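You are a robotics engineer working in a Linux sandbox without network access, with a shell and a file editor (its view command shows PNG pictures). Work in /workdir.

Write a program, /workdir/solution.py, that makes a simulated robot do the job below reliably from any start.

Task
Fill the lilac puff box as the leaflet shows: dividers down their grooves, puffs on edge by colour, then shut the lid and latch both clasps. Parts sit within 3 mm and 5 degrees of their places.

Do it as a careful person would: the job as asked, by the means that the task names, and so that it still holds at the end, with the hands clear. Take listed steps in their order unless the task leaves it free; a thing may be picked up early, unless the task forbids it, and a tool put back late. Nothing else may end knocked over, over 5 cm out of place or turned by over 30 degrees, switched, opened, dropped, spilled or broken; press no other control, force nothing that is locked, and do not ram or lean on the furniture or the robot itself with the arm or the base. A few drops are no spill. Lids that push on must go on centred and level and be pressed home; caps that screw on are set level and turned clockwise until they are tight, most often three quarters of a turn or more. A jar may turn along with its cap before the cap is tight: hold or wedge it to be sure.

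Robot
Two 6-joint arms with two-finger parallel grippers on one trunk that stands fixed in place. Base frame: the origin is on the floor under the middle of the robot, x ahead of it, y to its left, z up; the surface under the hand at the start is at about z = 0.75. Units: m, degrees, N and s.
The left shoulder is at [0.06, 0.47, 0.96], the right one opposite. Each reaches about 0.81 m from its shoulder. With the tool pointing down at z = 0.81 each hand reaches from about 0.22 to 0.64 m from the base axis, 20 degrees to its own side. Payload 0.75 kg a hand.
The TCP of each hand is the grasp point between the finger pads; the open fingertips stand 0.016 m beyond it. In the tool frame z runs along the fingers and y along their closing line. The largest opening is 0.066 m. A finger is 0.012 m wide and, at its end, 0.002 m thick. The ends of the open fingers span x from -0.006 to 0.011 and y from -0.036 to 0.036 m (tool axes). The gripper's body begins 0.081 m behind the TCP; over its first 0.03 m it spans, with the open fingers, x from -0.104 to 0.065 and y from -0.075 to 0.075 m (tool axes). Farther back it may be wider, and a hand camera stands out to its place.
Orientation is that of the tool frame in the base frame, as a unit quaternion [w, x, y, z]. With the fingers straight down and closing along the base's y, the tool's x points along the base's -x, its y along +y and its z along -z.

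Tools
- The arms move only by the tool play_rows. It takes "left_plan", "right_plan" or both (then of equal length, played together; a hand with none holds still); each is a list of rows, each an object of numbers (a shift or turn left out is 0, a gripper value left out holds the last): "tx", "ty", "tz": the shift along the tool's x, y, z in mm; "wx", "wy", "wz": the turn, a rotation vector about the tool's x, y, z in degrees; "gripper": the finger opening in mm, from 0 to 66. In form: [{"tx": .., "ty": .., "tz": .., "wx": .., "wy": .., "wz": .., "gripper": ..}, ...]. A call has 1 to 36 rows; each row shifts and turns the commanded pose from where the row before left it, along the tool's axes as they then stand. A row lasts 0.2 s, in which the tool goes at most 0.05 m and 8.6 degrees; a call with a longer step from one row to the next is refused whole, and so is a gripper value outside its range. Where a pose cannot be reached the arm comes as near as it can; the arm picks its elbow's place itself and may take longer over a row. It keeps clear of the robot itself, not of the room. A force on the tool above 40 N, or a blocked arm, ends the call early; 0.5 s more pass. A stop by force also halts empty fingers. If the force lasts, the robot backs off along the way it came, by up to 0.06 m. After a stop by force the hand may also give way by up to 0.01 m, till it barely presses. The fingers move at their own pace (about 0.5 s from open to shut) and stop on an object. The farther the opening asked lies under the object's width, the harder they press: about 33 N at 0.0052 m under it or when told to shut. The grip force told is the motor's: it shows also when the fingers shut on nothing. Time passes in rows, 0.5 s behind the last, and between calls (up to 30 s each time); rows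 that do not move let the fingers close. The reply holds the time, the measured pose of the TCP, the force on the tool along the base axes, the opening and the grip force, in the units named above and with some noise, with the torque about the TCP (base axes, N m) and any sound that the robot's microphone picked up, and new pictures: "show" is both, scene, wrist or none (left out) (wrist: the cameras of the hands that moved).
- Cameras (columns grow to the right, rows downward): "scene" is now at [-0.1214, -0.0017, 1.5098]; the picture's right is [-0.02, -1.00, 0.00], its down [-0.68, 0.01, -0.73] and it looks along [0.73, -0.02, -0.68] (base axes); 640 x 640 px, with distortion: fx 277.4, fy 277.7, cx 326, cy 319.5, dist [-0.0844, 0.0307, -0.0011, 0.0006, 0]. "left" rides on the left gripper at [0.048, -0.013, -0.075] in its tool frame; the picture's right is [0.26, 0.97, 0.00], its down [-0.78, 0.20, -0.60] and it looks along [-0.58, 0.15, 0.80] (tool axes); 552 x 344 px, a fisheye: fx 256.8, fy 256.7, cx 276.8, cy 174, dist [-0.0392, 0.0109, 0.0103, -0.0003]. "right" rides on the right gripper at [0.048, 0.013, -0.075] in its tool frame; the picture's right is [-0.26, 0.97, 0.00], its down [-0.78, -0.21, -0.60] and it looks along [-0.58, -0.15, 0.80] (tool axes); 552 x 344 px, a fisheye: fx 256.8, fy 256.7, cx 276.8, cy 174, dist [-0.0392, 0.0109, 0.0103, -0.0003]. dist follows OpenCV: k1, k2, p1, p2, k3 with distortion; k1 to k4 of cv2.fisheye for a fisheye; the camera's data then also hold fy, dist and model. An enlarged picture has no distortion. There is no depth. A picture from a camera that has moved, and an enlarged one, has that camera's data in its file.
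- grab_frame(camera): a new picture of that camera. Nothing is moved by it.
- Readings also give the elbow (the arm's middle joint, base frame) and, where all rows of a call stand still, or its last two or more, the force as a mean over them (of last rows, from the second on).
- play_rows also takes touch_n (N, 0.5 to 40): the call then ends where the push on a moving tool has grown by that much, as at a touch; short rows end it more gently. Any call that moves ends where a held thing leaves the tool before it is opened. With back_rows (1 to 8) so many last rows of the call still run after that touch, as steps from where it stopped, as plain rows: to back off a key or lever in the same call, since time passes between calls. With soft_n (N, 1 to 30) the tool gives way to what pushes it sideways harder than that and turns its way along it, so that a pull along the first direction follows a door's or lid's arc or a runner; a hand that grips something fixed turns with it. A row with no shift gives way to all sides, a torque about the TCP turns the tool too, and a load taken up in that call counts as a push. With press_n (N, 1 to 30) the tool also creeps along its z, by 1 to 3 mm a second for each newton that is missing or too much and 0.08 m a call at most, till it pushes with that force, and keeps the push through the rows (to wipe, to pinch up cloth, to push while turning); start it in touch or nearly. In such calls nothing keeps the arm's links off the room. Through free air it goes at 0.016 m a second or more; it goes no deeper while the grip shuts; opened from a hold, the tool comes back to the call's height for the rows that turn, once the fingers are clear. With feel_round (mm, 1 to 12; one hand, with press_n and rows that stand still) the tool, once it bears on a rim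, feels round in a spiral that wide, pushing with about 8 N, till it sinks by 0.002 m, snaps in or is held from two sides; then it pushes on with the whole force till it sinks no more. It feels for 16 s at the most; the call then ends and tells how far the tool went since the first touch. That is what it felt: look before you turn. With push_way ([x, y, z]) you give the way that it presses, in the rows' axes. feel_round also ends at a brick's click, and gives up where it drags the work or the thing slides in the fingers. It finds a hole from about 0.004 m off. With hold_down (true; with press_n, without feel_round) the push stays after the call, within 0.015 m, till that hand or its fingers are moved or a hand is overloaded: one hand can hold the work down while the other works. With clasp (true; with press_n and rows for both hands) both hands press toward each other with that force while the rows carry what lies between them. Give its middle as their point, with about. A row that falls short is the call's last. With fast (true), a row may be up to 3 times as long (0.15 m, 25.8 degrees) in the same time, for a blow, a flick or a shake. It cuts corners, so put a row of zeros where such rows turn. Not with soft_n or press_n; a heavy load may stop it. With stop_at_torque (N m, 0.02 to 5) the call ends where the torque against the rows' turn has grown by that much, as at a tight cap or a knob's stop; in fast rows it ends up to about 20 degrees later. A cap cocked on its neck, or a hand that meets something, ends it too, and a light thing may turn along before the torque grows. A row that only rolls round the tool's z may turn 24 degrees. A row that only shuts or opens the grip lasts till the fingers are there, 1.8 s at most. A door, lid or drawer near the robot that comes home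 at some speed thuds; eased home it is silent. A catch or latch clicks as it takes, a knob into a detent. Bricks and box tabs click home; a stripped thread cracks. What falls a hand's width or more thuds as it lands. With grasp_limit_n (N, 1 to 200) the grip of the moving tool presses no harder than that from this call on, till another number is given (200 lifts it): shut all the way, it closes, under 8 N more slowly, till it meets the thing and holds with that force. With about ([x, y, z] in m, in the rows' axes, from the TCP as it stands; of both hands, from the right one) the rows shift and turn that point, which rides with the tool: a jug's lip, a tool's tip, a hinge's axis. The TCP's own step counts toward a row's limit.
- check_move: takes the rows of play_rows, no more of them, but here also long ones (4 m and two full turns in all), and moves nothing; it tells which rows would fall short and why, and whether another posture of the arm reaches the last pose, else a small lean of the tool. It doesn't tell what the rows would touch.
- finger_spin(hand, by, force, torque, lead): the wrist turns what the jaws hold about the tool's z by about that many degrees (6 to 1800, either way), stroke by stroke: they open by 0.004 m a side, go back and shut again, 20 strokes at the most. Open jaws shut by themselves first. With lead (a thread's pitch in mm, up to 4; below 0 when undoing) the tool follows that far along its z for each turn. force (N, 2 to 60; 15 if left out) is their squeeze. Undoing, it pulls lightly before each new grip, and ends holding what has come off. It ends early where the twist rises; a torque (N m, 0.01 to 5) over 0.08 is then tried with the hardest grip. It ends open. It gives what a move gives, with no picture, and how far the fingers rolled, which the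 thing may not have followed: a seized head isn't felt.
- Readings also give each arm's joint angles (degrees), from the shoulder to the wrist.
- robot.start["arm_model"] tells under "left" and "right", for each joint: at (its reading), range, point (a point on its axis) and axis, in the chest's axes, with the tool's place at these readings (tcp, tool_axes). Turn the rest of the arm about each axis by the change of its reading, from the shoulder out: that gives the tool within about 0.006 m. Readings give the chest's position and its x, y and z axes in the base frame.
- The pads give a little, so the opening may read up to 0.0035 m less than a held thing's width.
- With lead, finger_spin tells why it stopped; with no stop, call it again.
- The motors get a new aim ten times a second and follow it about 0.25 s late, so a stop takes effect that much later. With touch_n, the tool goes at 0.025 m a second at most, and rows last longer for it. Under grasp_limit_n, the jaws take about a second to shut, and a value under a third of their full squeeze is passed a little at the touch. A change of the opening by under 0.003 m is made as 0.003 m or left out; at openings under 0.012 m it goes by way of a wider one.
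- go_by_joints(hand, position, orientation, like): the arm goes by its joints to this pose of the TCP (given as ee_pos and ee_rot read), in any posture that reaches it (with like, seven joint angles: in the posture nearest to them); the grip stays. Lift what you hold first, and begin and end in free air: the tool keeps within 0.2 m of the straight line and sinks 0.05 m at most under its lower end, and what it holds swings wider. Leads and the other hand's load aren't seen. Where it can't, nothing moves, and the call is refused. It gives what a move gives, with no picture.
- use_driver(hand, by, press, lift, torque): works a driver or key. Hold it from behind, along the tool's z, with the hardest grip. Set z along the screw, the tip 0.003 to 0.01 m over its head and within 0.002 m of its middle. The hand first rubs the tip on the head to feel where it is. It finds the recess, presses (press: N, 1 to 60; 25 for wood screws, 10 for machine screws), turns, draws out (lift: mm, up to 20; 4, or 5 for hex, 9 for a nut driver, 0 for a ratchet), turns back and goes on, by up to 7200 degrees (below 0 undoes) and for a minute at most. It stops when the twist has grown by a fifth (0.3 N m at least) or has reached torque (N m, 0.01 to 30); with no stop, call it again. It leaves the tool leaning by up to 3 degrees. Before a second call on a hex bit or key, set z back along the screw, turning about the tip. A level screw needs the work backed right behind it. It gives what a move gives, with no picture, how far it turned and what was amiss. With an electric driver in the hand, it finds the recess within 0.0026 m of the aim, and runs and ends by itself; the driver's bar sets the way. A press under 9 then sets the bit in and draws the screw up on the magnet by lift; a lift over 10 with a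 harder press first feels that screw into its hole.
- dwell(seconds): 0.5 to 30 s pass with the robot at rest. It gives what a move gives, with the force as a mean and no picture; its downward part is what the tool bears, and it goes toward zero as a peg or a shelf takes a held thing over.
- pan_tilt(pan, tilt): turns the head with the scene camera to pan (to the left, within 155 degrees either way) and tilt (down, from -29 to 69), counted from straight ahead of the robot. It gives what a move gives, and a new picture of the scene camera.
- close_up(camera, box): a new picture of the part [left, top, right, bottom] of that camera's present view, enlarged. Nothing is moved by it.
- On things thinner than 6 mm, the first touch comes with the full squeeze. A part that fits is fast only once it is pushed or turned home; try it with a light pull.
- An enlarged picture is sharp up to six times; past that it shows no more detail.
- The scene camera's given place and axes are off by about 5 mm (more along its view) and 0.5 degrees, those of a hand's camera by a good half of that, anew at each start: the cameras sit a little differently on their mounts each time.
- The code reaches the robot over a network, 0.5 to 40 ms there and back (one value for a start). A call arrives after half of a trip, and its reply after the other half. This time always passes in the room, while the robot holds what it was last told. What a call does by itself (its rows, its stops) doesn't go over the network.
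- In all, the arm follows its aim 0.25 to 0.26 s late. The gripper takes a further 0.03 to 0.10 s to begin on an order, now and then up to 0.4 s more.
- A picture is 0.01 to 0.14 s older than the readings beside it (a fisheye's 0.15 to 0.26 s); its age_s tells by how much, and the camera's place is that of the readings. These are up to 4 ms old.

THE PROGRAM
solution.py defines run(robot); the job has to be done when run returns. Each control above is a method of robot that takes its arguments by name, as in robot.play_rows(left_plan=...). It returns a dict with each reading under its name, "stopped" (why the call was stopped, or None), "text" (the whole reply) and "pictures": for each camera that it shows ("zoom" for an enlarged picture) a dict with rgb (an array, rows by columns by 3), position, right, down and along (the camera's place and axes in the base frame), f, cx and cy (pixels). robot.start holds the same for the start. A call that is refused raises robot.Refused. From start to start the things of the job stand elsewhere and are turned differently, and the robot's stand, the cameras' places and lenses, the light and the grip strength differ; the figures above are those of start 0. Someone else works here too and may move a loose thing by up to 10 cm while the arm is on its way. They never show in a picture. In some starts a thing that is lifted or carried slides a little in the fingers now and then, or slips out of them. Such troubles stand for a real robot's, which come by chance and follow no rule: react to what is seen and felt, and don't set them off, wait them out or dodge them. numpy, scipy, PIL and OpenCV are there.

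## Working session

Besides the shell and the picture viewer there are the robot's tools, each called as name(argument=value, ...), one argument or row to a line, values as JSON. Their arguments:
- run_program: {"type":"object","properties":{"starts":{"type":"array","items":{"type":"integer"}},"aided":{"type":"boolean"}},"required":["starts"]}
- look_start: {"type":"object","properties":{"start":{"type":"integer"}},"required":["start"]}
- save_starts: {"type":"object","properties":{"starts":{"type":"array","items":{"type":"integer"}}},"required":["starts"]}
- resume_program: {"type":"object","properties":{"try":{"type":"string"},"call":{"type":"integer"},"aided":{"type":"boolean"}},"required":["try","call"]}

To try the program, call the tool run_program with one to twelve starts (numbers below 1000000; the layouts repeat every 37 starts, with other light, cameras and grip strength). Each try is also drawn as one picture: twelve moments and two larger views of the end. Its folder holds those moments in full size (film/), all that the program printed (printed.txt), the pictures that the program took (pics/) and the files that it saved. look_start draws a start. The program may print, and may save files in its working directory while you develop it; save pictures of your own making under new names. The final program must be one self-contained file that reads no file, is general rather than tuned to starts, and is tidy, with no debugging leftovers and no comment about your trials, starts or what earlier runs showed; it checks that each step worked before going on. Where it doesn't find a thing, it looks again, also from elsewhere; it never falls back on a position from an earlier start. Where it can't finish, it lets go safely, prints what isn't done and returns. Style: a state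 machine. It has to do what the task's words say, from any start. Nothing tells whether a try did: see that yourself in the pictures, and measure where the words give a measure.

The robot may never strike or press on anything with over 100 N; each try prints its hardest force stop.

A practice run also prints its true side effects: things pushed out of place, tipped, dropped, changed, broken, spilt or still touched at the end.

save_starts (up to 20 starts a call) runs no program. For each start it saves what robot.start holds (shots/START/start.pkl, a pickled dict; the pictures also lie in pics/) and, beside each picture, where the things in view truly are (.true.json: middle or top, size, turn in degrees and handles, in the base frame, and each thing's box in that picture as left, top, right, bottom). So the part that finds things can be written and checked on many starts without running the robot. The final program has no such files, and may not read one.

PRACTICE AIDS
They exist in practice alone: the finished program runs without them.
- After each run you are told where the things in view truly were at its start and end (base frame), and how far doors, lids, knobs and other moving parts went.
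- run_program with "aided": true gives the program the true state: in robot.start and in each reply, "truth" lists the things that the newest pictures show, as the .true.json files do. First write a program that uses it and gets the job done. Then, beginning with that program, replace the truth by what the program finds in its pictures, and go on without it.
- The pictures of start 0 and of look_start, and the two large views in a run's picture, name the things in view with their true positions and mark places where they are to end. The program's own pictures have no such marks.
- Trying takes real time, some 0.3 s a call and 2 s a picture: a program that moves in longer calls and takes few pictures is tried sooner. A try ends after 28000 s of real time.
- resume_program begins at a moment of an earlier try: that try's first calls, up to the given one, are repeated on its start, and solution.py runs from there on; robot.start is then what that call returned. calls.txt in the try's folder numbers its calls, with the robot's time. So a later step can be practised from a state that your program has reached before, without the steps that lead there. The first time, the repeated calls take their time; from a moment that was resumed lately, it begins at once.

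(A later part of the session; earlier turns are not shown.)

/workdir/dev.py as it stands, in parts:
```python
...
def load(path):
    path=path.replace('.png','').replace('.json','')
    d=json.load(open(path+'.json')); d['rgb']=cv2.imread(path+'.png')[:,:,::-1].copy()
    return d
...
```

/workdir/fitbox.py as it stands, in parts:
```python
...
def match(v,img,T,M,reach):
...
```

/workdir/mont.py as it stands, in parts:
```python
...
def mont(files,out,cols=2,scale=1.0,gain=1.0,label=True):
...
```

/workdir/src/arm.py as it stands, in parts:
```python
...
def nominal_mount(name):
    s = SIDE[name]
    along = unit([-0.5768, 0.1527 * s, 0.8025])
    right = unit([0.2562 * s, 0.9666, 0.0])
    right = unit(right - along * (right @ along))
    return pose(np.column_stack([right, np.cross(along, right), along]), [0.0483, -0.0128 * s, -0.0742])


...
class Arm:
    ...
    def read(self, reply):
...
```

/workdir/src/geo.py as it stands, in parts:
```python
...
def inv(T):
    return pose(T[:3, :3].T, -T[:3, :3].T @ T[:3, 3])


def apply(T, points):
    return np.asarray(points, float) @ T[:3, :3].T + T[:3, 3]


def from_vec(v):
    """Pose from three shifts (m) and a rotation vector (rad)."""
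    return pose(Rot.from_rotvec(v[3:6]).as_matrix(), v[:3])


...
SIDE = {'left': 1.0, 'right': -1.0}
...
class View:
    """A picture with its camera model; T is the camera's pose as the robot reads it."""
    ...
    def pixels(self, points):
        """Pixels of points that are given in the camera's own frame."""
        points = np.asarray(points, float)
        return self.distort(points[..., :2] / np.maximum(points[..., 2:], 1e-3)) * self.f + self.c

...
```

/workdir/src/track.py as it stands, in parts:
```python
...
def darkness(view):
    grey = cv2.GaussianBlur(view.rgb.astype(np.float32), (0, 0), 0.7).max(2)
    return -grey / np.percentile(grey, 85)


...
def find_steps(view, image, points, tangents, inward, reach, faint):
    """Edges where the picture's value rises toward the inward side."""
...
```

```bash
cd /workdir && cat src/arm.py src/track.py src/x1.py
```

```text
# ---------------------------------------------------------------- one arm

class Trouble(Exception):
    """A step did not work out; the text says what was seen."""


def quaternion_pose(position, q):
    return pose(Rot.from_quat([q[1], q[2], q[3], q[0]]).as_matrix(), position)


def nominal_mount(name):
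    s = SIDE[name]
    along = unit([-0.5768, 0.1527 * s, 0.8025])
    right = unit([0.2562 * s, 0.9666, 0.0])
    right = unit(right - along * (right @ along))
    return pose(np.column_stack([right, np.cross(along, right), along]), [0.0483, -0.0128 * s, -0.0742])


def jacobian(name, q):
    T = forward(name, q)
    columns = []
    for e in np.eye(6):
        moved = forward(name, q + 1e-6 * e)
        spin = moved[:3, :3] @ T[:3, :3].T
        columns.append(np.r_[moved[:3, 3] - T[:3, 3], spin[2, 1], spin[0, 2], spin[1, 0]] / 1e-6)
    return np.column_stack(columns)


class Arm:
    """Keeps the commanded joints, the friction lag and the camera calibration of one arm."""

    def __init__(self, robot, name):
        self.robot, self.name = robot, name
        self.mount = nominal_mount(name)
        self.offset = np.zeros(6)
        self.lag_up = np.radians([0.35, 0.45, 0.35, 0.1, 0.1, 0.3])
        self.lag_down = -np.radians([0.35, 0.9, 0.5, 0.1, 0.1, 0.3])
        self.read(robot.start)
        self.command = self.q.copy()

    def read(self, reply):
        n = self.name
        self.reply = reply
        self.width = reply[n + '_gripper_width']
        self.force = np.array(reply.get(n + '_mean force', reply[n + '_force']), float)
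        q = np.radians(np.array(reply[n + '_joint angles'], float)[[0, 1, 3, 4, 5, 6]])
        q[[0, 3, 5]] *= -SIDE[n]
        J = jacobian(n, q)[:3]
        miss = np.array(reply[n + '_ee_pos']) - forward(n, q)[:3, 3]
        self.q = q + J.T @ np.linalg.solve(J @ J.T + 0.01 * np.eye(3), miss)

    @property
    def tool(self):
        """Where the tool truly is, as far as the pictures have shown."""
        return forward(self.name, self.q + self.offset)

    def joints_for(self, T):
        q = inverse(self.name, T)
        if q is None or wrist_reach(self.name, T) > 0.602:
            raise Trouble('the %s arm cannot reach %s' % (self.name, T[:3, 3].round(3)))
        return q - self.offset

    def rows_to(self, joints, step, spin=6.0):
        """Rows that lead the command through the given joint angles."""
        rows, q0 = [], self.command
        for q1 in joints:
            n = 1
            while True:
                path = [forward(self.name, q0 + (q1 - q0) * k / n) for k in range(n + 1)]
                moves = np.array([to_vec(inv(a) @ b) for a, b in zip(path, path[1:])])
                excess = max(np.linalg.norm(moves[:, :3], axis=1).max() / step,
                             np.degrees(np.linalg.norm(moves[:, 3:], axis=1).max()) / spin)
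                if excess <= 1:
                    break
                n = max(n + 1, int(n * excess))
            for move in moves:
                values = np.r_[1000 * move[:3], np.degrees(move[3:])]
                rows.append(dict(zip(('tx', 'ty', 'tz', 'wx', 'wy', 'wz'), map(float, values))))
            q0 = q1
        return rows

    def play(self, joints, step=0.03, spin=6.0, rest=0, **options):
        rows = self.rows_to(joints, step, spin) + [{'tx': 0.0}] * rest
        for k in range(0, len(rows), 36):
            reply = self.robot.play_rows(**{self.name + '_plan': rows[k:k + 36]}, **options)
            self.read(reply)
            if reply['stopped']:
                self.command = self.q.copy()
                return reply['stopped']
        self.command = joints[-1].copy()
        return None

    def with_lag(self, goal, start):
        """The command that leaves each joint at its goal in spite of friction."""
        share = np.clip((goal - start) / np.radians(0.06), -1, 1)
        return goal + (self.lag_up + self.lag_down) / 2 + share * (self.lag_up - self.lag_down) / 2

    def learn_lag(self, before, goal):
        lag, moved = self.command - self.q, self.q - before
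        asked = goal - before
        up = (asked > np.radians(0.06)) & (moved > -np.radians(0.03))
        down = (asked < -np.radians(0.06)) & (moved < np.radians(0.03))
        self.lag_up = np.where(up, self.lag_up + 0.7 * (lag - self.lag_up), self.lag_up)
        self.lag_down = np.where(down, self.lag_down + 0.7 * (lag - self.lag_down), self.lag_down)

# ---------------------------------------------------------------- fitting line models to pictures

def sample(image, uv, border=np.nan):
    uv = np.asarray(uv, np.float32)
    flat = uv.reshape(uv.shape[0], -1, 2)
    out = cv2.remap(image, flat[..., 0], flat[..., 1], cv2.INTER_LINEAR,
                    borderMode=cv2.BORDER_CONSTANT, borderValue=(border,) * 4)
    return out.reshape(uv.shape[:-1] + image.shape[2:])


def line_points(a, b, spacing):
    """Points along a straight piece, each with the piece's direction."""
    a, b = np.asarray(a, float), np.asarray(b, float)
    n = max(1, int(round(np.linalg.norm(b - a) / spacing)))
    s = (np.arange(n)[:, None] + 0.5) / n
    return np.hstack([a + s * (b - a), np.tile(unit(b - a), (n, 1))])


def profiles(view, image, points, tangents, reach, step=0.5, along=2.0):
    """Picture values across model lines (camera frame): pixels, normals, offsets, values."""
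    uv = view.pixels(points)
    t = unit(view.pixels(points + 1e-4 * tangents) - uv + 1e-9)
    n = np.column_stack([-t[:, 1], t[:, 0]])
    offsets = np.arange(-reach, reach + step / 2, step)
    grid = uv[:, None] + offsets[None, :, None] * n[:, None]
    values = np.mean([sample(image, grid + s * along * t[:, None]) for s in (-1, -0.5, 0, 0.5, 1)], 0)
    return uv, n, offsets, values


def window_mean(values, offsets, low, high):
    """Means of each profile over [offset + low, offset + high]; low and high are per profile."""
    step = offsets[1] - offsets[0]
    bad = np.isnan(values)
    stack = np.dstack([np.cumsum(np.where(bad, 0, values), 1), np.cumsum(bad, 1)]).astype(np.float32)
    rows = np.arange(len(values))[:, None] + np.zeros(len(offsets))

    def at(d):
        return sample(stack, np.dstack([np.arange(len(offsets)) - 0.5 + d[:, None] / step, rows]))

    total = at(high) - at(low)
    return np.where(total[..., 1] < 0.01, total[..., 0] * step / (high - low)[:, None], np.nan)


def best_peak(score, offsets, reach):
    """Place and height of each profile's best local maximum within reach."""
    inner = score[:, 1:-1]
    with np.errstate(invalid='ignore'):
        peak = (inner >= score[:, :-2]) & (inner > score[:, 2:]) & (np.abs(offsets[1:-1]) <= reach)
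    k = np.argmax(np.where(peak, inner * (1 - 0.3 * (offsets[1:-1] / reach) ** 2), -np.inf), 1) + 1
    i = np.arange(len(score))
    a, b, c = score[i, k - 1], score[i, k], score[i, k + 1]
    found = peak[i, k - 1]
    with np.errstate(invalid='ignore', divide='ignore'):
        place = offsets[k] + (offsets[1] - offsets[0]) * 0.5 * (a - c) / (a - 2 * b + c)
    return np.where(found, place, 0.0), np.where(found, b, 0.0)


def solve(residuals, x, sigma, centre, scale, rounds=4):
    """Robust Gauss-Newton with a Gaussian prior; residuals(x) gives values and weights."""
    for _ in range(rounds):
        r, w = residuals(x)
        J = np.column_stack([(residuals(x + 1e-5 * e)[0] - r) / 1e-5 for e in np.eye(len(x))])
        w = w / (1 + (r / scale) ** 2) ** 2
        H = J.T @ (J * w[:, None]) + np.diag(1 / sigma ** 2)
        x = x - np.linalg.solve(H, J.T @ (w * r) + (x - centre) / sigma ** 2)
    return x, np.linalg.inv(H)


def lilac(view):
    """How lilac each pixel is; the black robot is left out."""
    rgb = cv2.GaussianBlur(view.rgb.astype(np.float32), (0, 0), 0.7)
    out = np.log((rgb[..., 2] + 6) / (rgb[..., 1] + 6))
    grey = rgb.max(2)
    dark = (grey < 0.45 * np.percentile(grey, 80)).astype(np.uint8)
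    out[cv2.dilate(dark, np.ones((3, 3), np.uint8)) > 0] = np.nan
    return out


def wood(view):
    rgb = cv2.GaussianBlur(view.rgb.astype(np.float32), (0, 0), 0.7)
    out = np.log((rgb[..., 0] + 4) / (rgb[..., 2] + 4))
    out[robot_mask(rgb)] = np.nan
    return out


def robot_mask(rgb):
    top = rgb.max(2)
    dark = (top < 0.42 * np.percentile(top, 85)) & (top - rgb.min(2) < 0.2 * top + 6)
    dark = cv2.morphologyEx(dark.astype(np.uint8), cv2.MORPH_OPEN, np.ones((5, 5), np.uint8))
    return cv2.dilate(dark, np.ones((5, 5), np.uint8)) > 0


def brightness(view):
    return np.log(cv2.GaussianBlur(view.rgb.astype(np.float32), (0, 0), 0.7).mean(2) + 4)


def darkness(view):
    grey = cv2.GaussianBlur(view.rgb.astype(np.float32), (0, 0), 0.7).max(2)
    return -grey / np.percentile(grey, 85)


def find_ridges(view, image, points, tangents, widths, reach, faint):
    w = np.clip(widths * view.f[0] / np.maximum(points[:, 2], 0.02), 1.5, 40)
    side = np.maximum(w / 2, 1.5)
    uv, n, offsets, values = profiles(view, image, points, tangents, np.ceil(reach + w.max() + 3))
    middle = window_mean(values, offsets, -w / 2, w / 2)
    before = window_mean(values, offsets, -w / 2 - side, -w / 2)
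    after = window_mean(values, offsets, w / 2, w / 2 + side)
    score = np.sqrt(np.clip(middle - before, 0, None) * np.clip(middle - after, 0, None))
    place, height = best_peak(score, offsets, reach)
    seen = np.isfinite(score[:, len(offsets) // 2])
    return uv + place[:, None] * n, n, (height > faint) * np.clip(height / (5 * faint), 0, 1), seen


def find_steps(view, image, points, tangents, inward, reach, faint):
    """Edges where the picture's value rises toward the inward side."""
    uv, n, offsets, values = profiles(view, image, points, tangents, np.ceil(reach + 5))
    sign = np.sign(np.sum((view.pixels(points + 1e-4 * inward) - uv) * n, 1))[:, None]
    w = np.full(len(points), 2.0)
    score = sign * (window_mean(values, offsets, 0 * w, w) - window_mean(values, offsets, -w, 0 * w))
    place, height = best_peak(score, offsets, reach)
    seen = np.isfinite(score[:, len(offsets) // 2])
    return uv + place[:, None] * n, n, (height > faint) * np.clip(height / (3 * faint), 0, 1), seen

import pickle
np.set_printoptions(precision=2,suppress=True,linewidth=200)
def run(robot):
    L=Arm(robot,'left');R=Arm(robot,'right')
    R.play([R.joints_for(shift(0.3,-0.45,1.0)@DOWN)])
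    B=flat_pose(0.3865,0.049,0.75,-5)
    L.play([L.joints_for(B@shift(-0.08,0.1,0.2)@DOWN)])
    for a in (L,R):
      for w in (66,45,25,8):
        a.read(robot.play_rows(**{a.name+'_plan':[{'gripper':float(w)},{},{}]}));print(a.name,a.width)
        robot.close_up(camera=a.name,box=[160,134,392,146])
    rng=np.random.default_rng(0);LOG=[]
    for a,s in ((L,1),(R,-1)):
      a.play([a.joints_for(B@shift(-0.02,0.12*s,0.16)@DOWN)])
      for k in range(8):
        T=B@shift(*(np.array([0,0.09*s-0.04*(s<0),0.15])+rng.uniform(-1,1,3)*([0.02,0.02,0.02] if k%2==0 else 0)))@turn('y',-10)@DOWN if k%2==0 else shift(*rng.uniform(-.002,.002,3))@T
        g=a.joints_for(T)
        for it in range(6):
            q0=a.q.copy();a.play([a.with_lag(g,q0)],step=0.01);a.learn_lag(q0,g)
            print(a.name[0],k,it,'err',(a.tool[:3,3]-T[:3,3])*1000,'dq',np.degrees(a.q-g),'lag',np.degrees(a.command-a.q))
            LOG.append((a.name,k,it,g,a.command.copy(),a.q.copy(),a.force,a.reply[a.name+'_ft_torque']))
      a.play([a.joints_for(shift(0.3,0.45*s,1.0)@DOWN)])
    pickle.dump(LOG,open('log.pkl','wb'))
```

```bash
cd /workdir && cat fitbox.py dev.py mont.py reach.py; ls runs/007_start0/pics
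```

```text
from dev import *
exec(open('src/geo.py').read());exec(open('src/track.py').read())
from scipy.optimize import least_squares
from mont import mont
G=dict(hx=48.95,hy=133.2,zr=56.5,ribx=44.6,ribd=3.,pitch=44.,hingex=52.8,hingez=58.,lid=178.,lidz=60.,lidx=48.9,lidy=133.2,topz=69,catx=51.,catz=49.)
def model(g):
    m=lambda *a:np.array(a)/1000
    L=[];hx,hy,z=g['hx'],g['hy'],g['zr']
    def add(a,b,w,sp=0.006,T=None,n=None):
        s=(np.arange(n)[:,None]+.5)/n;p=np.hstack([a+s*(b-a),np.tile(unit(b-a),(n,1))])
        if T is not None: p=np.hstack([apply(T,p[:,:3]),p[:,3:]@T[:3,:3].T])
        L.append(np.hstack([p,np.full((len(p),1),w/1000),np.full((len(p),1),len(L))]))
    for s in(-1,1):
        add(m(s*hx,-hy+7,z),m(s*hx,hy-7,z),3.5,n=40);add(m(-hx+7,s*hy,z),m(hx-7,s*hy,z),3.5,n=16)
    H=shift(g['hingex']/1000,0,g['hingez']/1000);T=H@turn('y',g['lid'])@inv(H)
    hx,hy,z=g['lidx'],g['lidy'],g['lidz']
    for s in(-1,1):
        add(m(s*hx,-hy+7,z),m(s*hx,hy-7,z),3.,T=T,n=30);add(m(-hx+7,s*hy,z),m(hx-7,s*hy,z),3.,T=T,n=16)
    add(m(-hx,-hy+7,g['topz']),m(-hx,hy-7,g['topz']),2.5,T=T,n=30)
    for k in range(-2,3):
        for d in(-1,1):
            for s in (-1,1):
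                add(m(s*g['ribx'],k*g['pitch']+d*g['ribd'],5),m(s*g['ribx'],k*g['pitch']+d*g['ribd'],44),1.8,n=6)
    return np.vstack(L)
def coarse(v,img,T,M):
    f=np.nan_to_num(img,nan=np.nanmedian(img));best=None
    s=v.f[0]*0.004/np.linalg.norm(T[:3,3])
    r=np.clip(cv2.GaussianBlur(f,(0,0),max(1.2,s*.4))-cv2.GaussianBlur(f,(0,0),max(4,s*1.5)),0,0.05);r=cv2.GaussianBlur(r,(0,0),2)
    P=apply(T,M[M[:,7]<9,:3]);P=P[::2]
    a=np.arange(-8,8.1,0.4)
    for dz in (-0.01,0,0.01):
      for c in np.arange(-6,6.1,1):
        Rs=Rot.from_rotvec([[x,y,c] for x in a for y in a],degrees=True).as_matrix()
        sc=sample(r,v.pixels(np.einsum('nij,pj->npi',Rs,P+[0,0,dz])),0).mean(1);k=sc.argmax()
        if best is None or sc[k]>best[0]: best=(sc[k],pose(Rs[k])@shift(0,0,dz)@T)
    return best[1]
def match(v,img,T,M,reach):
    P=apply(T,M[:,:3]);t=M[:,3:6]@T[:3,:3].T
    w=np.maximum(M[:,6]*v.f[0]/P[:,2],1.5)
    uv,n,off,val=profiles(v,img,P,t,reach+1.2*min(w.max(),40)+3)
    fl=np.maximum(w*.5,1.5)
    mid=window_mean(val,off,-w/2,w/2);l=window_mean(val,off,-w/2-fl,-w/2);r=window_mean(val,off,w/2,w/2+fl)
    # each side is weighed by the other's height so that uneven backgrounds do not pull the peak
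    sc=np.sqrt(np.clip(mid-l,0,None)*np.clip(mid-r,0,None))
    d,h=best_peak(sc,off,np.minimum(reach,100))
    return uv+d[:,None]*n,n,(h>0.015)*np.clip(h/0.08,0,1)
def draw(v,T,M,f=None):
    im=np.clip(v.rgb[:,:,::-1]*1.2,0,255).astype(np.uint8).copy()
    for p in v.pixels(apply(T,M[:,:3])):
        if abs(p).max()<2000: cv2.circle(im,(int(p[0]*16),int(p[1]*16)),12,(0,0,255),-1,cv2.LINE_AA,4)
    return im
if __name__=='__main__':
    B=flat_pose(0.3865,0.049,0.75,-5)
    fs=['runs/003_start0/pics/009_zoom']+['runs/005_start0/pics/%03d_zoom'%i for i in (3,7,12,17,21,24,28)]+['runs/004_start0/pics/%03d_zoom'%i for i in (4,9,13)]
    V=[View(load(f)) for f in fs];I=[lilac(v) for v in V];M=model(G)
    Ts=[coarse(v,i,inv(v.T)@B,M) for v,i in zip(V,I)]
    free=['hx','zr','ribx','ribd','hy','hingex','lid','lidz','lidy','topz','lidx']
    free.remove('zr');free.remove('lidx')
    for reach in (10,6,4,3,2,2,2):
        M=model(G);ms=[match(v,i,T,M,reach) for v,i,T in zip(V,I,Ts)]
        def res(x):
            g=dict(G);g.update(zip(free,x[:len(free)]));M=model(g);o=[]
            for k,(v,(uv,n,w)) in enumerate(zip(V,ms)):
                T=Ts[k]@from_vec(x[len(free)+6*k:][:6]/1000)
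                o.append((np.sum((v.pixels(apply(T,M[:,:3]))-uv)*n,1)*np.sqrt(w))[w>0])
            return np.concatenate(o+[(x[:len(free)]-[G[k] for k in free])*0.3])
        s=least_squares(res,np.r_[[G[k] for k in free],np.zeros(6*len(V))],loss='cauchy',f_scale=max(reach/5,0.4),max_nfev=8)
        G.update(zip(free,s.x));Ts=[T@from_vec(s.x[len(free)+6*k:][:6]/1000) for k,T in enumerate(Ts)]
        print(reach,len(s.fun),np.median(abs(s.fun)),{k:round(float(G[k]),2) for k in free})
    for f,v,T in zip(fs,V,Ts):
        C=B@inv(T);print(f[-22:],'dpos',((C[:3,3]-v.T[:3,3])*1000).round(1),'drot',Rot.from_matrix(C[:3,:3]@v.T[:3,:3].T).as_rotvec(degrees=True).round(2))
    pickle.dump((fs,Ts,G),open('v/boxfit.pkl','wb'))
    mont([draw(V[k],Ts[k],model(G)) for k in (0,3,6)],'v/a.png',3,0.9)
import json,cv2,numpy as np,sys,glob,pickle
sys.path.insert(0,'/workdir/src')
np.set_printoptions(precision=4,suppress=True,linewidth=200)
def load(path):
    path=path.replace('.png','').replace('.json','')
    d=json.load(open(path+'.json')); d['rgb']=cv2.imread(path+'.png')[:,:,::-1].copy()
    return d
def crop(path,x0,y0,x1,y1,s,grid=20,gain=1.0):
    im=cv2.imread(path) if isinstance(path,str) else path
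    im=cv2.resize(im[y0:y1,x0:x1],None,fx=s,fy=s,interpolation=cv2.INTER_CUBIC)
    im=np.clip(im*float(gain),0,255).astype(np.uint8)
    if grid:
        for x in range((x0//grid+1)*grid,x1,grid):
            cv2.line(im,(int((x-x0+.5)*s),0),(int((x-x0+.5)*s),6),(0,0,255),1);cv2.putText(im,str(x),(int((x-x0)*s)-10,16),0,0.35,(0,0,255),1)
        for y in range((y0//grid+1)*grid,y1,grid):
            cv2.line(im,(0,int((y-y0+.5)*s)),(6,int((y-y0+.5)*s)),(0,0,255),1);cv2.putText(im,str(y),(8,int((y-y0)*s)+4),0,0.35,(0,0,255),1)
    return im
def rectify(v,T,origin,ex,ey,xr,yr,s,gain=1.0,img=None,tick=5):
    """T: object in camera. ex/ey unit axes in the object frame, ranges in mm; ey points up in the output"""
    xs=np.arange(xr[0],xr[1],1/s);ys=np.arange(yr[1],yr[0],-1/s)
    P=(np.array(origin)+xs[None,:,None]*np.array(ex)+ys[:,None,None]*np.array(ey))/1000
    uv=v.pixels(P@T[:3,:3].T+T[:3,3]).astype(np.float32)
    o=cv2.remap(v.rgb[:,:,::-1].copy() if img is None else img,uv[...,0],uv[...,1],cv2.INTER_CUBIC).astype(float)
    if gain!=1: m=o.mean((0,1));o=(o-m)*gain+m
    o=np.clip(o,0,255).astype(np.uint8)
    for x in range(int(np.ceil(xr[0]/tick))*tick,int(xr[1]),tick):
        u=int((x-xr[0])*s);cv2.line(o,(u,0),(u,8),(0,0,255),1);cv2.putText(o,str(x),(u-8,20),0,.35,(0,0,255))
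    for y in range(int(np.ceil(yr[0]/tick))*tick,int(yr[1]),tick):
        u=int((yr[1]-y)*s);cv2.line(o,(0,u),(8,u),(0,0,255),1);cv2.putText(o,str(y),(10,u+4),0,.35,(0,0,255))
    return o
import sys,cv2,numpy as np
def mont(files,out,cols=2,scale=1.0,gain=1.0,label=True):
    ims=[]
    for f in files:
        im=cv2.imread(f) if isinstance(f,str) else f
        if scale!=1: im=cv2.resize(im,None,fx=scale,fy=scale,interpolation=cv2.INTER_AREA if scale<1 else cv2.INTER_CUBIC)
        im=np.clip(im.astype(float)*gain,0,255).astype(np.uint8)
        if label and isinstance(f,str): cv2.putText(im,f.split('/')[-1][:-4],(3,12),0,0.45,(0,0,255),1)
        ims.append(im)
    h=max(i.shape[0] for i in ims); w=max(i.shape[1] for i in ims)
    rows=(len(ims)+cols-1)//cols
    M=np.zeros((rows*h,cols*w,3),np.uint8)
    for k,im in enumerate(ims):
        M[k//cols*h:k//cols*h+im.shape[0],k%cols*w:k%cols*w+im.shape[1]]=im
    cv2.imwrite(out,M)
if __name__=='__main__':
    mont(sys.argv[5:],sys.argv[1],int(sys.argv[2]),float(sys.argv[3]),float(sys.argv[4]))
from dev import *
exec(open('src/geo.py').read())
def truth(i):
    t=json.load(open(f'shots/{i}/pics/000_scene.true.json'))['things']
    b=[x for x in t if 'box' in x['name']][0];dv=[x for x in t if x['name']=='divider'];pf=[x for x in t if 'cushion' in x['name']]
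    B=flat_pose(*b['centre'][:2],0.75,b['yaw']+90)@shift(-0.0015)
    K=flat_pose(*np.mean([x['centre'] for x in dv],0)[:2],0.75,dv[0]['yaw']+90)
    Y=flat_pose(*np.mean([x['centre'] for x in pf],0)[:2],0.75,pf[0]['yaw'])
    return B,K,Y
def need(n,T,lim=0.592):
    for k,t in enumerate((0,10,20,30,40)):
        if wrist_reach(n,T@turn('y',-t)@DOWN)<lim: return str(k)
    return '.'
if __name__=='__main__':
  for i in range(37):
    B,K,Y=truth(i)
    g=lambda n:''.join(need(n,B@shift(0,y,0.12)) for y in np.arange(2,-3,-1)*0.044)
    c=lambda n:''.join(need(n,B@shift(0,y,0.128)) for y in np.arange(2.5,-3,-1)*0.044)
    y=lambda n:'/'.join(''.join(need(n,Y@shift(x,y,0.13)) for y in np.arange(1.5,-2,-1)*0.052) for x in (0.097,0,-0.097))
    print('%2d'%i,'groove L',g('left'),'R',g('right'),' comp L',c('left'),'R',c('right'),' rack',''.join(need('left',K@shift(0,y,0.12)) for y in np.arange(2,-3,-1)*0.038),' tray R',y('right'),'L',y('left'))
000_left.json
000_left.png
000_right.json
000_right.png
000_scene.json
000_scene.png
004_zoom.json
004_zoom.png
007_zoom.json
007_zoom.png
009_zoom.json
009_zoom.png
011_zoom.json
011_zoom.png
013_zoom.json
013_zoom.png
016_zoom.json
016_zoom.png
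018_zoom.json
018_zoom.png
020_zoom.json
020_zoom.png
```

```bash
cd /workdir && python mont.py v/a.png 4 0.62 1.3 runs/007_start0/pics/0{04,07,09,11,13,16,18,20}_zoom.png; cat runs/007_start0/pics/004_zoom.json; cat fitfinger.py; cat shots/0/pics/000_scene.true.json | head -c 3000
```

```text
{"position": [0.2669, 0.1427, 1.0212], "right": [-0.1731, 0.9849, 0.0082], "down": [0.7946, 0.1347, 0.592], "along": [0.5819, 0.109, -0.8059], "f": 558.3, "cx": 278.2, "cy": 354.1, "age_s": 0.176}from dev import *
exec(open('src/geo.py').read());exec(open('src/track.py').read())
from scipy.optimize import least_squares
from mont import mont
def mount(n):
    s=SIDE[n];z=unit([-0.58,0.15*s,0.80]);x=unit([0.26*s,0.97,0]);x=unit(x-z*(x@z))
    return pose(np.column_stack([x,np.cross(z,x),z]),[0.048,-0.013*s,-0.075])
G=dict(u=0.,z=16.,x2=-5.5,a2=-0.33,x3=5.5,a3=0.3,b3=0.47,u3=1.5,b2=0.)
def model(g,w):
    o=[]
    for s in(-1,1):
        y=w/2*1000+g['u'];h=np.linspace(3,25,10)[:,None]
        p=np.array([[x,s*y,g['z']] for x in np.linspace(-3.5,3.5,6)]);o.append(np.hstack([p,np.tile([1,0,0,0,s,0],(6,1))]))
        d=np.array([g['a2'],s*g['b2'],-1]);o.append(np.hstack([[g['x2'],s*y,g['z']]+h*d,np.tile([*d,0,s,0],(10,1))]))
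        d=np.array([g['a3'],s*g['b3'],-1]);o.append(np.hstack([[g['x3'],s*(y+g['u3']),g['z']]+h*d,np.tile([*d,-1,0,0],(10,1))]))
    o=np.vstack(o);o[:,:3]/=1000;return o
D=[]
for i in range(37):
    d=pickle.load(open(f'shots/{i}/start.pkl','rb'))
    for n in SIDE:
        v=View(d['pictures'][n]);q=d[n+'_ee_rot'];T=pose(Rot.from_quat([*q[1:],q[0]]).as_matrix(),d[n+'_ee_pos'])
        D.append([v,darkness(v),inv(T)@v.T,d[n+'_gripper_width'],n,np.zeros(6)])
for n in SIDE:
    a=np.array([to_vec(inv(mount(n))@d[2]) for d in D if d[4]==n]);print(n,a.mean(0),a.std(0))
    M=mount(n)@from_vec(a.mean(0));print(M)
    for d in D:
        if d[4]==n:d[2]=M
sig=np.r_[[0.003]*3,[0.005]*3]
free=['x2','a2','x3','a3','b3','z']
for reach in (14,8,4,2,2):
    ms=[]
    for d in D:
        v,img,M,w,n,x=d;m=model(G,w);T=inv(M@from_vec(x))
        uv,nn,wt,_=find_steps(v,img,apply(T,m[:,:3]),m[:,3:6]@T[:3,:3].T,m[:,6:]@T[:3,:3].T,reach,0.08);ms.append((uv,nn,wt))
    for rep in range(6):
        # joint update by elimination of the per-picture unknowns
        A=0;b=0;keep=[]
        for d,(uv,nn,wt) in zip(D,ms):
            v,img,M,w,n,x=d
            def r(p):
                g=dict(G);g.update({k:G[k]+p[6+i]*(1000 if k[0] in 'xzu' else 10) for i,k in enumerate(free)})
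                return np.sum((v.pixels(apply(inv(M@from_vec(x+p[:6])),model(g,w)[:,:3]))-uv)*nn,1)
            r0=r(np.zeros(6+len(free)));J=np.column_stack([(r(1e-6*e)-r0)/1e-6 for e in np.eye(6+len(free))])
            W=wt/0.3**2/(1+(r0/max(0.5,reach/2))**2)**2
            H=J.T@(J*W[:,None]);gr=J.T@(W*r0);H[:6,:6]+=np.diag(1/sig**2);gr[:6]+=x/sig**2
            Hi=np.linalg.inv(H[:6,:6]);A=A+H[6:,6:]-H[6:,:6]@Hi@H[:6,6:];b=b+gr[6:]-H[6:,:6]@Hi@gr[:6];keep.append((Hi,H,gr,r0,wt))
        dg=-np.linalg.solve(A+np.eye(len(free))*1e4,b)*(reach<14)
        for d,(Hi,H,gr,r0,wt) in zip(D,keep): d[5]=d[5]-Hi@(gr[:6]+H[:6,6:]@dg)
        for i,k in enumerate(free): G[k]+=dg[i]*(1000 if k[0] in 'xzu' else 10)
    print(reach,np.median(np.concatenate([abs(k[3][k[4]>0]) for k in keep])),{k:round(float(x),3) for k,x in G.items()})
for n in SIDE:
    a=np.array([(d[2]@from_vec(d[5]))[:3,3]-d[2][:3,3] for d in D if d[4]==n])*1000;print(n,a.mean(0),a.std(0),np.degrees(np.std([d[5][3:] for d in D if d[4]==n],0)))
print(np.round([np.mean((k[4]>0)&(abs(k[3])<0.6)) for k in keep],1))
o=[]
for d in D[:4]:
    v,img,M,w,n,x=d;im=cv2.resize(v.rgb[60:260,100:450,::-1],None,fx=2,fy=2)
    for p in v.pixels(apply(inv(M@from_vec(x)),model(G,w)[:,:3])): cv2.circle(im,(int((p[0]-99.75)*2),int((p[1]-59.75)*2)),1,(0,0,255),-1)
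    o.append(im)
mont(o[:2],'v/a.png',2)
{"time_s": 0.0, "things": [{"name": "lilac puff box", "centre": [0.388, 0.049, 0.779], "size": [0.268, 0.105, 0.059], "yaw": -95.0, "tilt": 0, "foot_top_z": [0.75, 0.809], "box": [260, 357, 349, 400]}, {"name": "divider", "centre": [0.305, 0.407, 0.785], "size": [0.002, 0.093, 0.054], "yaw": -95.0, "tilt": 0, "foot_top_z": [0.758, 0.812], "box": [174, 384, 194, 419]}, {"name": "divider", "centre": [0.302, 0.369, 0.785], "size": [0.002, 0.093, 0.054], "yaw": -95.0, "tilt": 0, "foot_top_z": [0.758, 0.812], "box": [187, 385, 205, 420]}, {"name": "divider", "centre": [0.299, 0.331, 0.785], "size": [0.002, 0.093, 0.054], "yaw": -95.0, "tilt": 0, "foot_top_z": [0.758, 0.812], "box": [200, 386, 217, 421]}, {"name": "divider", "centre": [0.295, 0.293, 0.785], "size": [0.002, 0.093, 0.054], "yaw": -95.0, "tilt": 0, "foot_top_z": [0.758, 0.812], "box": [214, 387, 228, 422]}, {"name": "divider", "centre": [0.292, 0.255, 0.785], "size": [0.002, 0.093, 0.054], "yaw": -95.0, "tilt": 0, "foot_top_z": [0.758, 0.812], "box": [227, 388, 240, 423]}, {"name": "brown cushion puff", "centre": [0.38, -0.189, 0.785], "size": [0.054, 0.054, 0.016], "yaw": 18.0, "tilt": 90, "foot_top_z": [0.756, 0.814], "box": [375, 370, 387, 387]}, {"name": "brown cushion puff", "centre": [0.504, -0.313, 0.785], "size": [0.054, 0.054, 0.016], "yaw": 18.0, "tilt": 90, "foot_top_z": [0.756, 0.814], "box": [404, 340, 416, 356]}, {"name": "purple cushion puff", "centre": [0.336, -0.312, 0.785], "size": [0.054, 0.054, 0.016], "yaw": 18.0, "tilt": 90, "foot_top_z": [0.756, 0.814], "box": [417, 380, 430, 398]}, {"name": "purple cushion puff", "centre": [0.473, -0.214, 0.785], "size": [0.054, 0.054, 0.016], "yaw": 18.0, "tilt": 90, "foot_top_z": [0.756, 0.814], "box": [379, 347,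 390, 364]}, {"name": "pink cushion puff", "centre": [0.428, -0.338, 0.785], "size": [0.054, 0.054, 0.016], "yaw": 18.0, "tilt": 90, "foot_top_z": [0.756, 0.814], "box": [417, 356, 430, 374]}, {"name": "pink cushion puff", "centre": [0.304, -0.213, 0.785], "size": [0.054, 0.054, 0.016], "yaw": 18.0, "tilt": 90, "foot_top_z": [0.756, 0.814], "box": [387, 390, 400, 409]}, {"name": "yellow cushion puff", "centre": [0.396, -0.238, 0.785], "size": [0.054, 0.054, 0.016], "yaw": 18.0, "tilt": 90, "foot_top_z": [0.756, 0.814], "box": [390, 365, 402, 382]}, {"name": "yellow cushion puff", "centre": [0.488, -0.264, 0.785], "size": [0.054, 0.054, 0.016], "yaw": 18.0, "tilt": 90, "foot_top_z": [0.756, 0.814], "box": [392, 344, 403, 359]}, {"name": "green cushion puff", "centre": [0.32, -0.263, 0.785], "size": [0.054, 0.054, 0.016], "yaw": 18.0, "tilt": 90, "foot_top_z": [0.756, 0.814], "box": [402, 385, 415, 403]}, {"name": "green cushion puff", "centre": [0.412, -0.288, 0.785], "size": [0.054, 0.054, 0.016], "yaw": 18.0, "tilt": 90, "foot_top_z": [0.756, 0.814], "box": [403, 361, 416, 378]}]}
```

View /workdir/v/a.png

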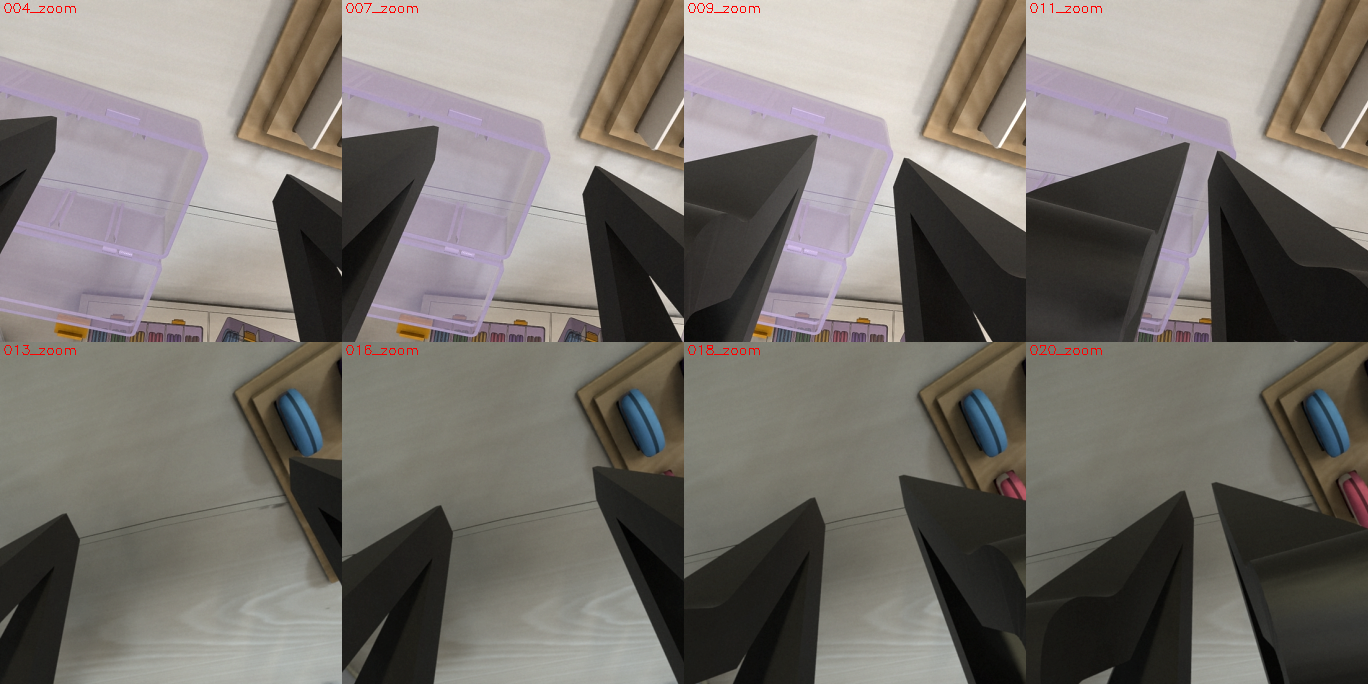

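View /workdir/start0/pics/000_scene.png

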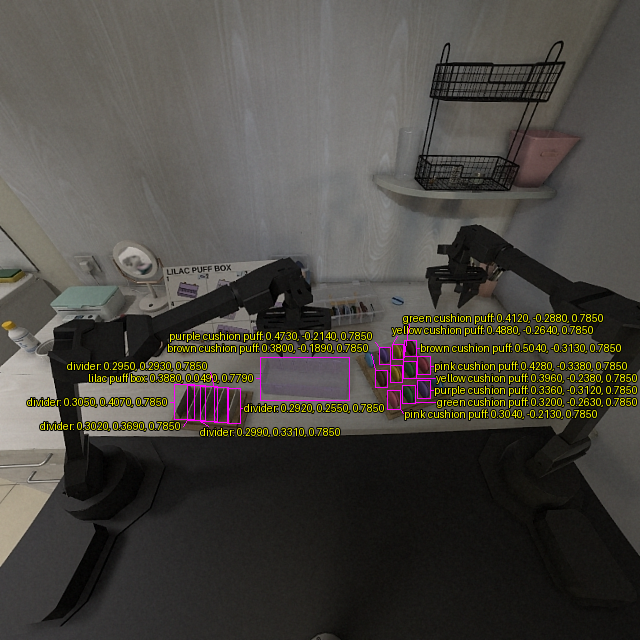

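```bash
cd /workdir && python mont.py v/a.png 3 0.8 1.3 runs/006_start0/pics/0{13,16,21,88,93,96}_zoom.png; python - <<'E'
from dev import *
from mont import mont
o=[]
for i in range(0,37,2):
    im=cv2.imread(f'shots/{i}/pics/000_scene.png')[270:470,130:500]
    g=200/np.percentile(im,97);o.append(np.clip(im*g,0,255).astype(np.uint8))
mont(o[:16],'v/b.png',4,0.95)
E
```

```text
(no output)
```

View /workdir/v/a.png

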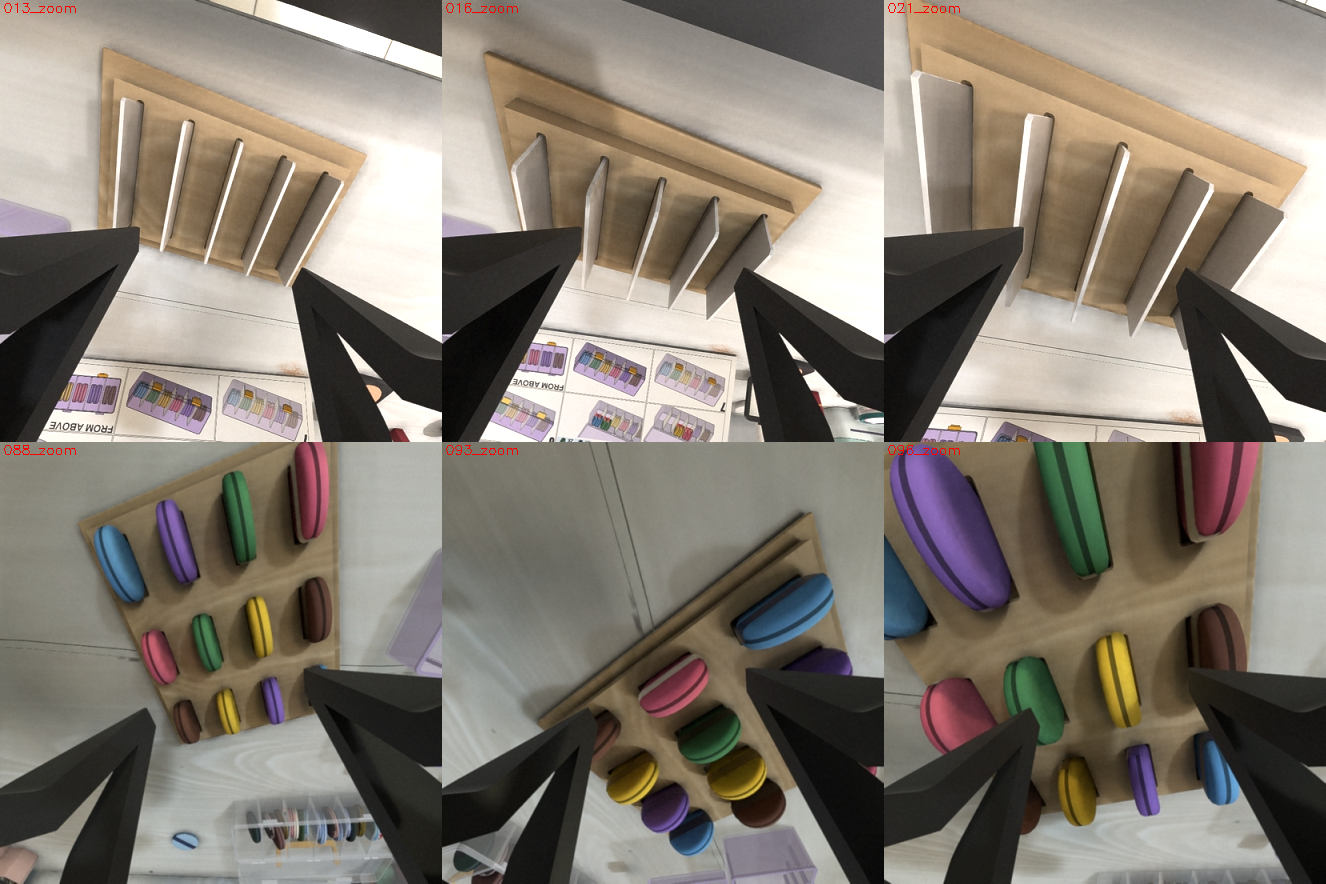

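View /workdir/v/b.png

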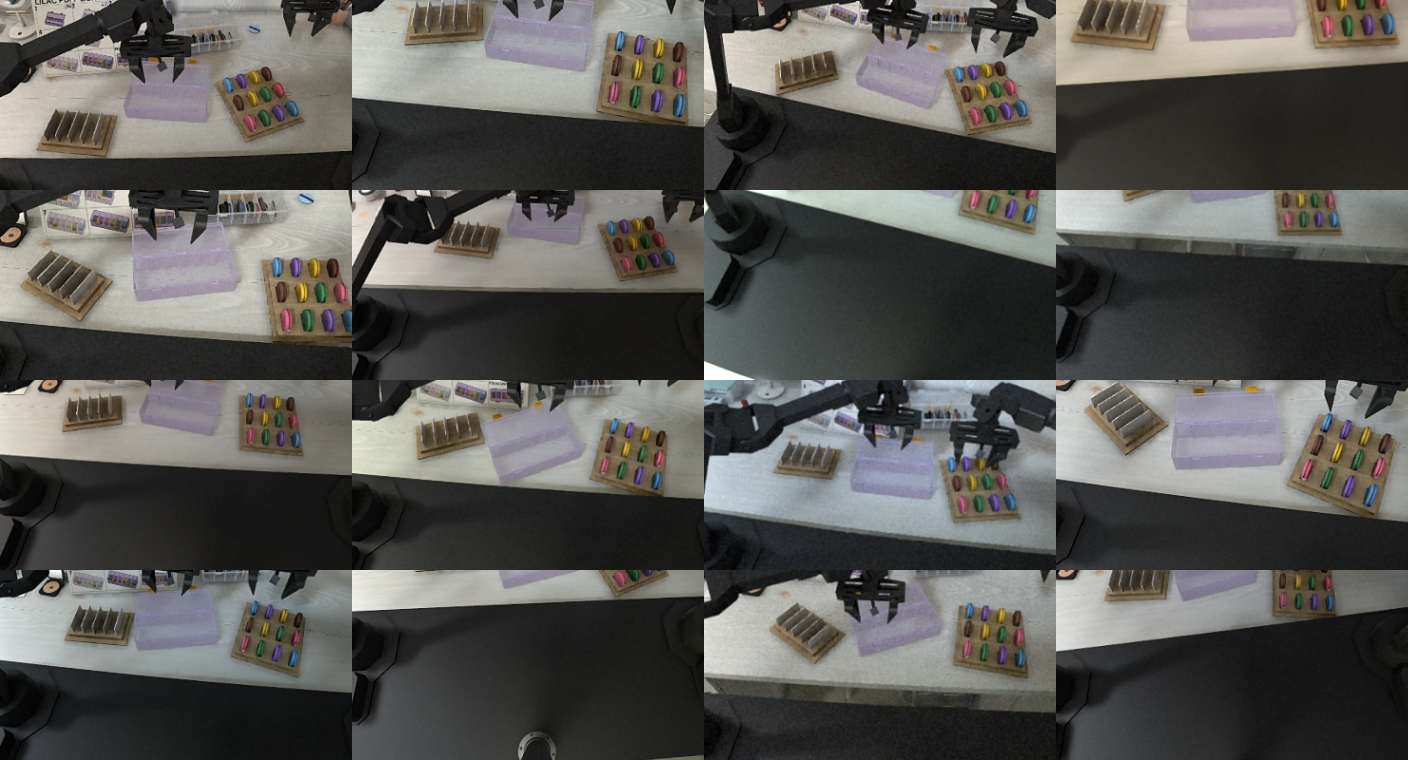

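```bash
cd /workdir && grep -v "^[lr] [0-9]" runs/007_start0/printed.txt | head -12; cat > fitfinger2.py <<'E'
from dev import *
for f in('geo','track','arm'):exec(open(f'src/{f}.py').read())
from scipy.optimize import least_squares
from mont import mont
import re
W=[float(l.split()[1]) for l in open('runs/007_start0/printed.txt') if re.match('(left|right) 0',l)]
G=dict(u=0.,z=16.,x2=-5.5,a2=-0.33,x3=5.5,a3=0.3,b3=0.47,u3=1.5,b2=0.)
def model(g,w):
    o=[]
    for s in(-1,1):
        y=w/2*1000+g['u'];h=np.linspace(2,26,12)[:,None]
        p=np.array([[x,s*y,g['z']] for x in np.linspace(g['x2']+1.5,g['x3']-1.5,8)]);o.append(np.hstack([p,np.tile([1,0,0,0,s,0],(8,1))]))
        d=np.array([g['a2'],s*g['b2'],-1]);o.append(np.hstack([[g['x2'],s*y,g['z']]+h*d,np.tile([*d,0,s,0],(12,1))]))
        d=np.array([g['a3'],s*g['b3'],-1]);o.append(np.hstack([[g['x3'],s*(y+g['u3']),g['z']]+h*d,np.tile([*d,-1,0,0],(12,1))]))
        o.append(np.array([[g['x3'],s*(y+g['u3']*k),g['z'],0,1,0,-1,0,0] for k in (0.4,0.6)]))
    o=np.vstack(o);o[:,:3]/=1000;return o
V=[View(load('runs/007_start0/pics/%03d_zoom'%i)) for i in (4,7,9,11,13,16,18,20)];I=[darkness(v) for v in V];N=['left']*4+['right']*4
X={n:np.zeros(6) for n in SIDE}
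free=['x2','a2','x3','a3','b3','z','u','u3','b2'];G0=dict(G)
def vis(m,M):
    # inner-face edges count only where the camera sees that face
    k=np.arange(len(m))%34;s=np.sign(m[:,1]);inner=(k<20)
    return ~inner|((m[:,1]-M[1,3])*s>0.004)
for reach in (30,16,8,4,2,2):
    ms=[]
    for v,img,n,w in zip(V,I,N,W):
        m=model(G,w);M=nominal_mount(n)@from_vec(X[n]);T=inv(M)
        uv,nn,wt,_=find_steps(v,img,apply(T,m[:,:3]),m[:,3:6]@T[:3,:3].T,m[:,6:]@T[:3,:3].T,reach,0.08);ms.append((uv,nn,wt*vis(m,M)))
    def res(x):
        g=dict(G);g.update(zip(free,x[12:]));o=[]
        for v,n,w,(uv,nn,wt) in zip(V,N,W,ms):
            T=inv(nominal_mount(n)@from_vec(x[6*(n=='right'):][:6]/1000))
            o.append((np.sum((v.pixels(apply(T,model(g,w)[:,:3]))-uv)*nn,1)*np.sqrt(wt))[wt>0])
        return np.concatenate(o+[x[:12]/np.tile([3,3,3,5,5,5],2)*0.3,(x[12:]-[G0[k] for k in free])*(0.1 if reach<20 else 10)])
    s=least_squares(res,np.r_[X['left']*1000,X['right']*1000,[G[k] for k in free]],loss='cauchy',f_scale=max(reach/5,0.4),max_nfev=30)
    X={'left':s.x[:6]/1000,'right':s.x[6:12]/1000};G.update(zip(free,s.x[12:]))
    print(reach,len(s.fun),np.median(abs(s.fun)).round(2),{k:round(float(x),3) for k,x in G.items()})
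for n in SIDE: print(n,(nominal_mount(n)[:3,:3]@X[n][:3])*1000,np.degrees(X[n][3:]))
o=[]
for k in (0,2,5):
    v=V[k];im=cv2.resize(np.clip(v.rgb[140:400,:,::-1]*1.5,0,255).astype(np.uint8),None,fx=2,fy=2)
    for p in v.pixels(apply(inv(nominal_mount(N[k])@from_vec(X[N[k]])),model(G,W[k])[:,:3])): cv2.circle(im,(int((p[0]+.25)*2),int((p[1]-139.75)*2)),1,(0,0,255),-1)
    o.append(im)
mont(o[1:],'v/a.png',1)
E
python fitfinger2.py
```

```text
left 0.066
left 0.0451
left 0.0251
left 0.008
right 0.066
right 0.0451
right 0.0251
right 0.008
30 443 0.53 {'u': 0.09, 'z': 16.0, 'x2': -4.546, 'a2': -0.409, 'x3': 5.127, 'a3': 0.14, 'b3': 0.492, 'u3': 1.59, 'b2': 0.102}
16 454 0.14 {'u': -0.132, 'z': 16.385, 'x2': -3.269, 'a2': -0.358, 'x3': 6.756, 'a3': 0.188, 'b3': 0.463, 'u3': 1.63, 'b2': 0.098}
8 456 0.14 {'u': -0.132, 'z': 16.378, 'x2': -3.306, 'a2': -0.357, 'x3': 6.71, 'a3': 0.187, 'b3': 0.463, 'u3': 1.672, 'b2': 0.098}
4 454 0.13 {'u': -0.131, 'z': 16.406, 'x2': -3.333, 'a2': -0.356, 'x3': 6.681, 'a3': 0.188, 'b3': 0.462, 'u3': 1.682, 'b2': 0.098}
2 454 0.12 {'u': -0.129, 'z': 16.495, 'x2': -3.439, 'a2': -0.354, 'x3': 6.566, 'a3': 0.189, 'b3': 0.459, 'u3': 1.72, 'b2': 0.097}
2 454 0.12 {'u': -0.129, 'z': 16.495, 'x2': -3.438, 'a2': -0.354, 'x3': 6.567, 'a3': 0.189, 'b3': 0.459, 'u3': 1.719, 'b2': 0.097}
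left [-2.3971  0.9012  1.5568] [ 0.0295 -0.0142  0.058 ]
right [-1.2167 -1.5697 -1.7135] [-0.0152 -0.127   0.0002]
```

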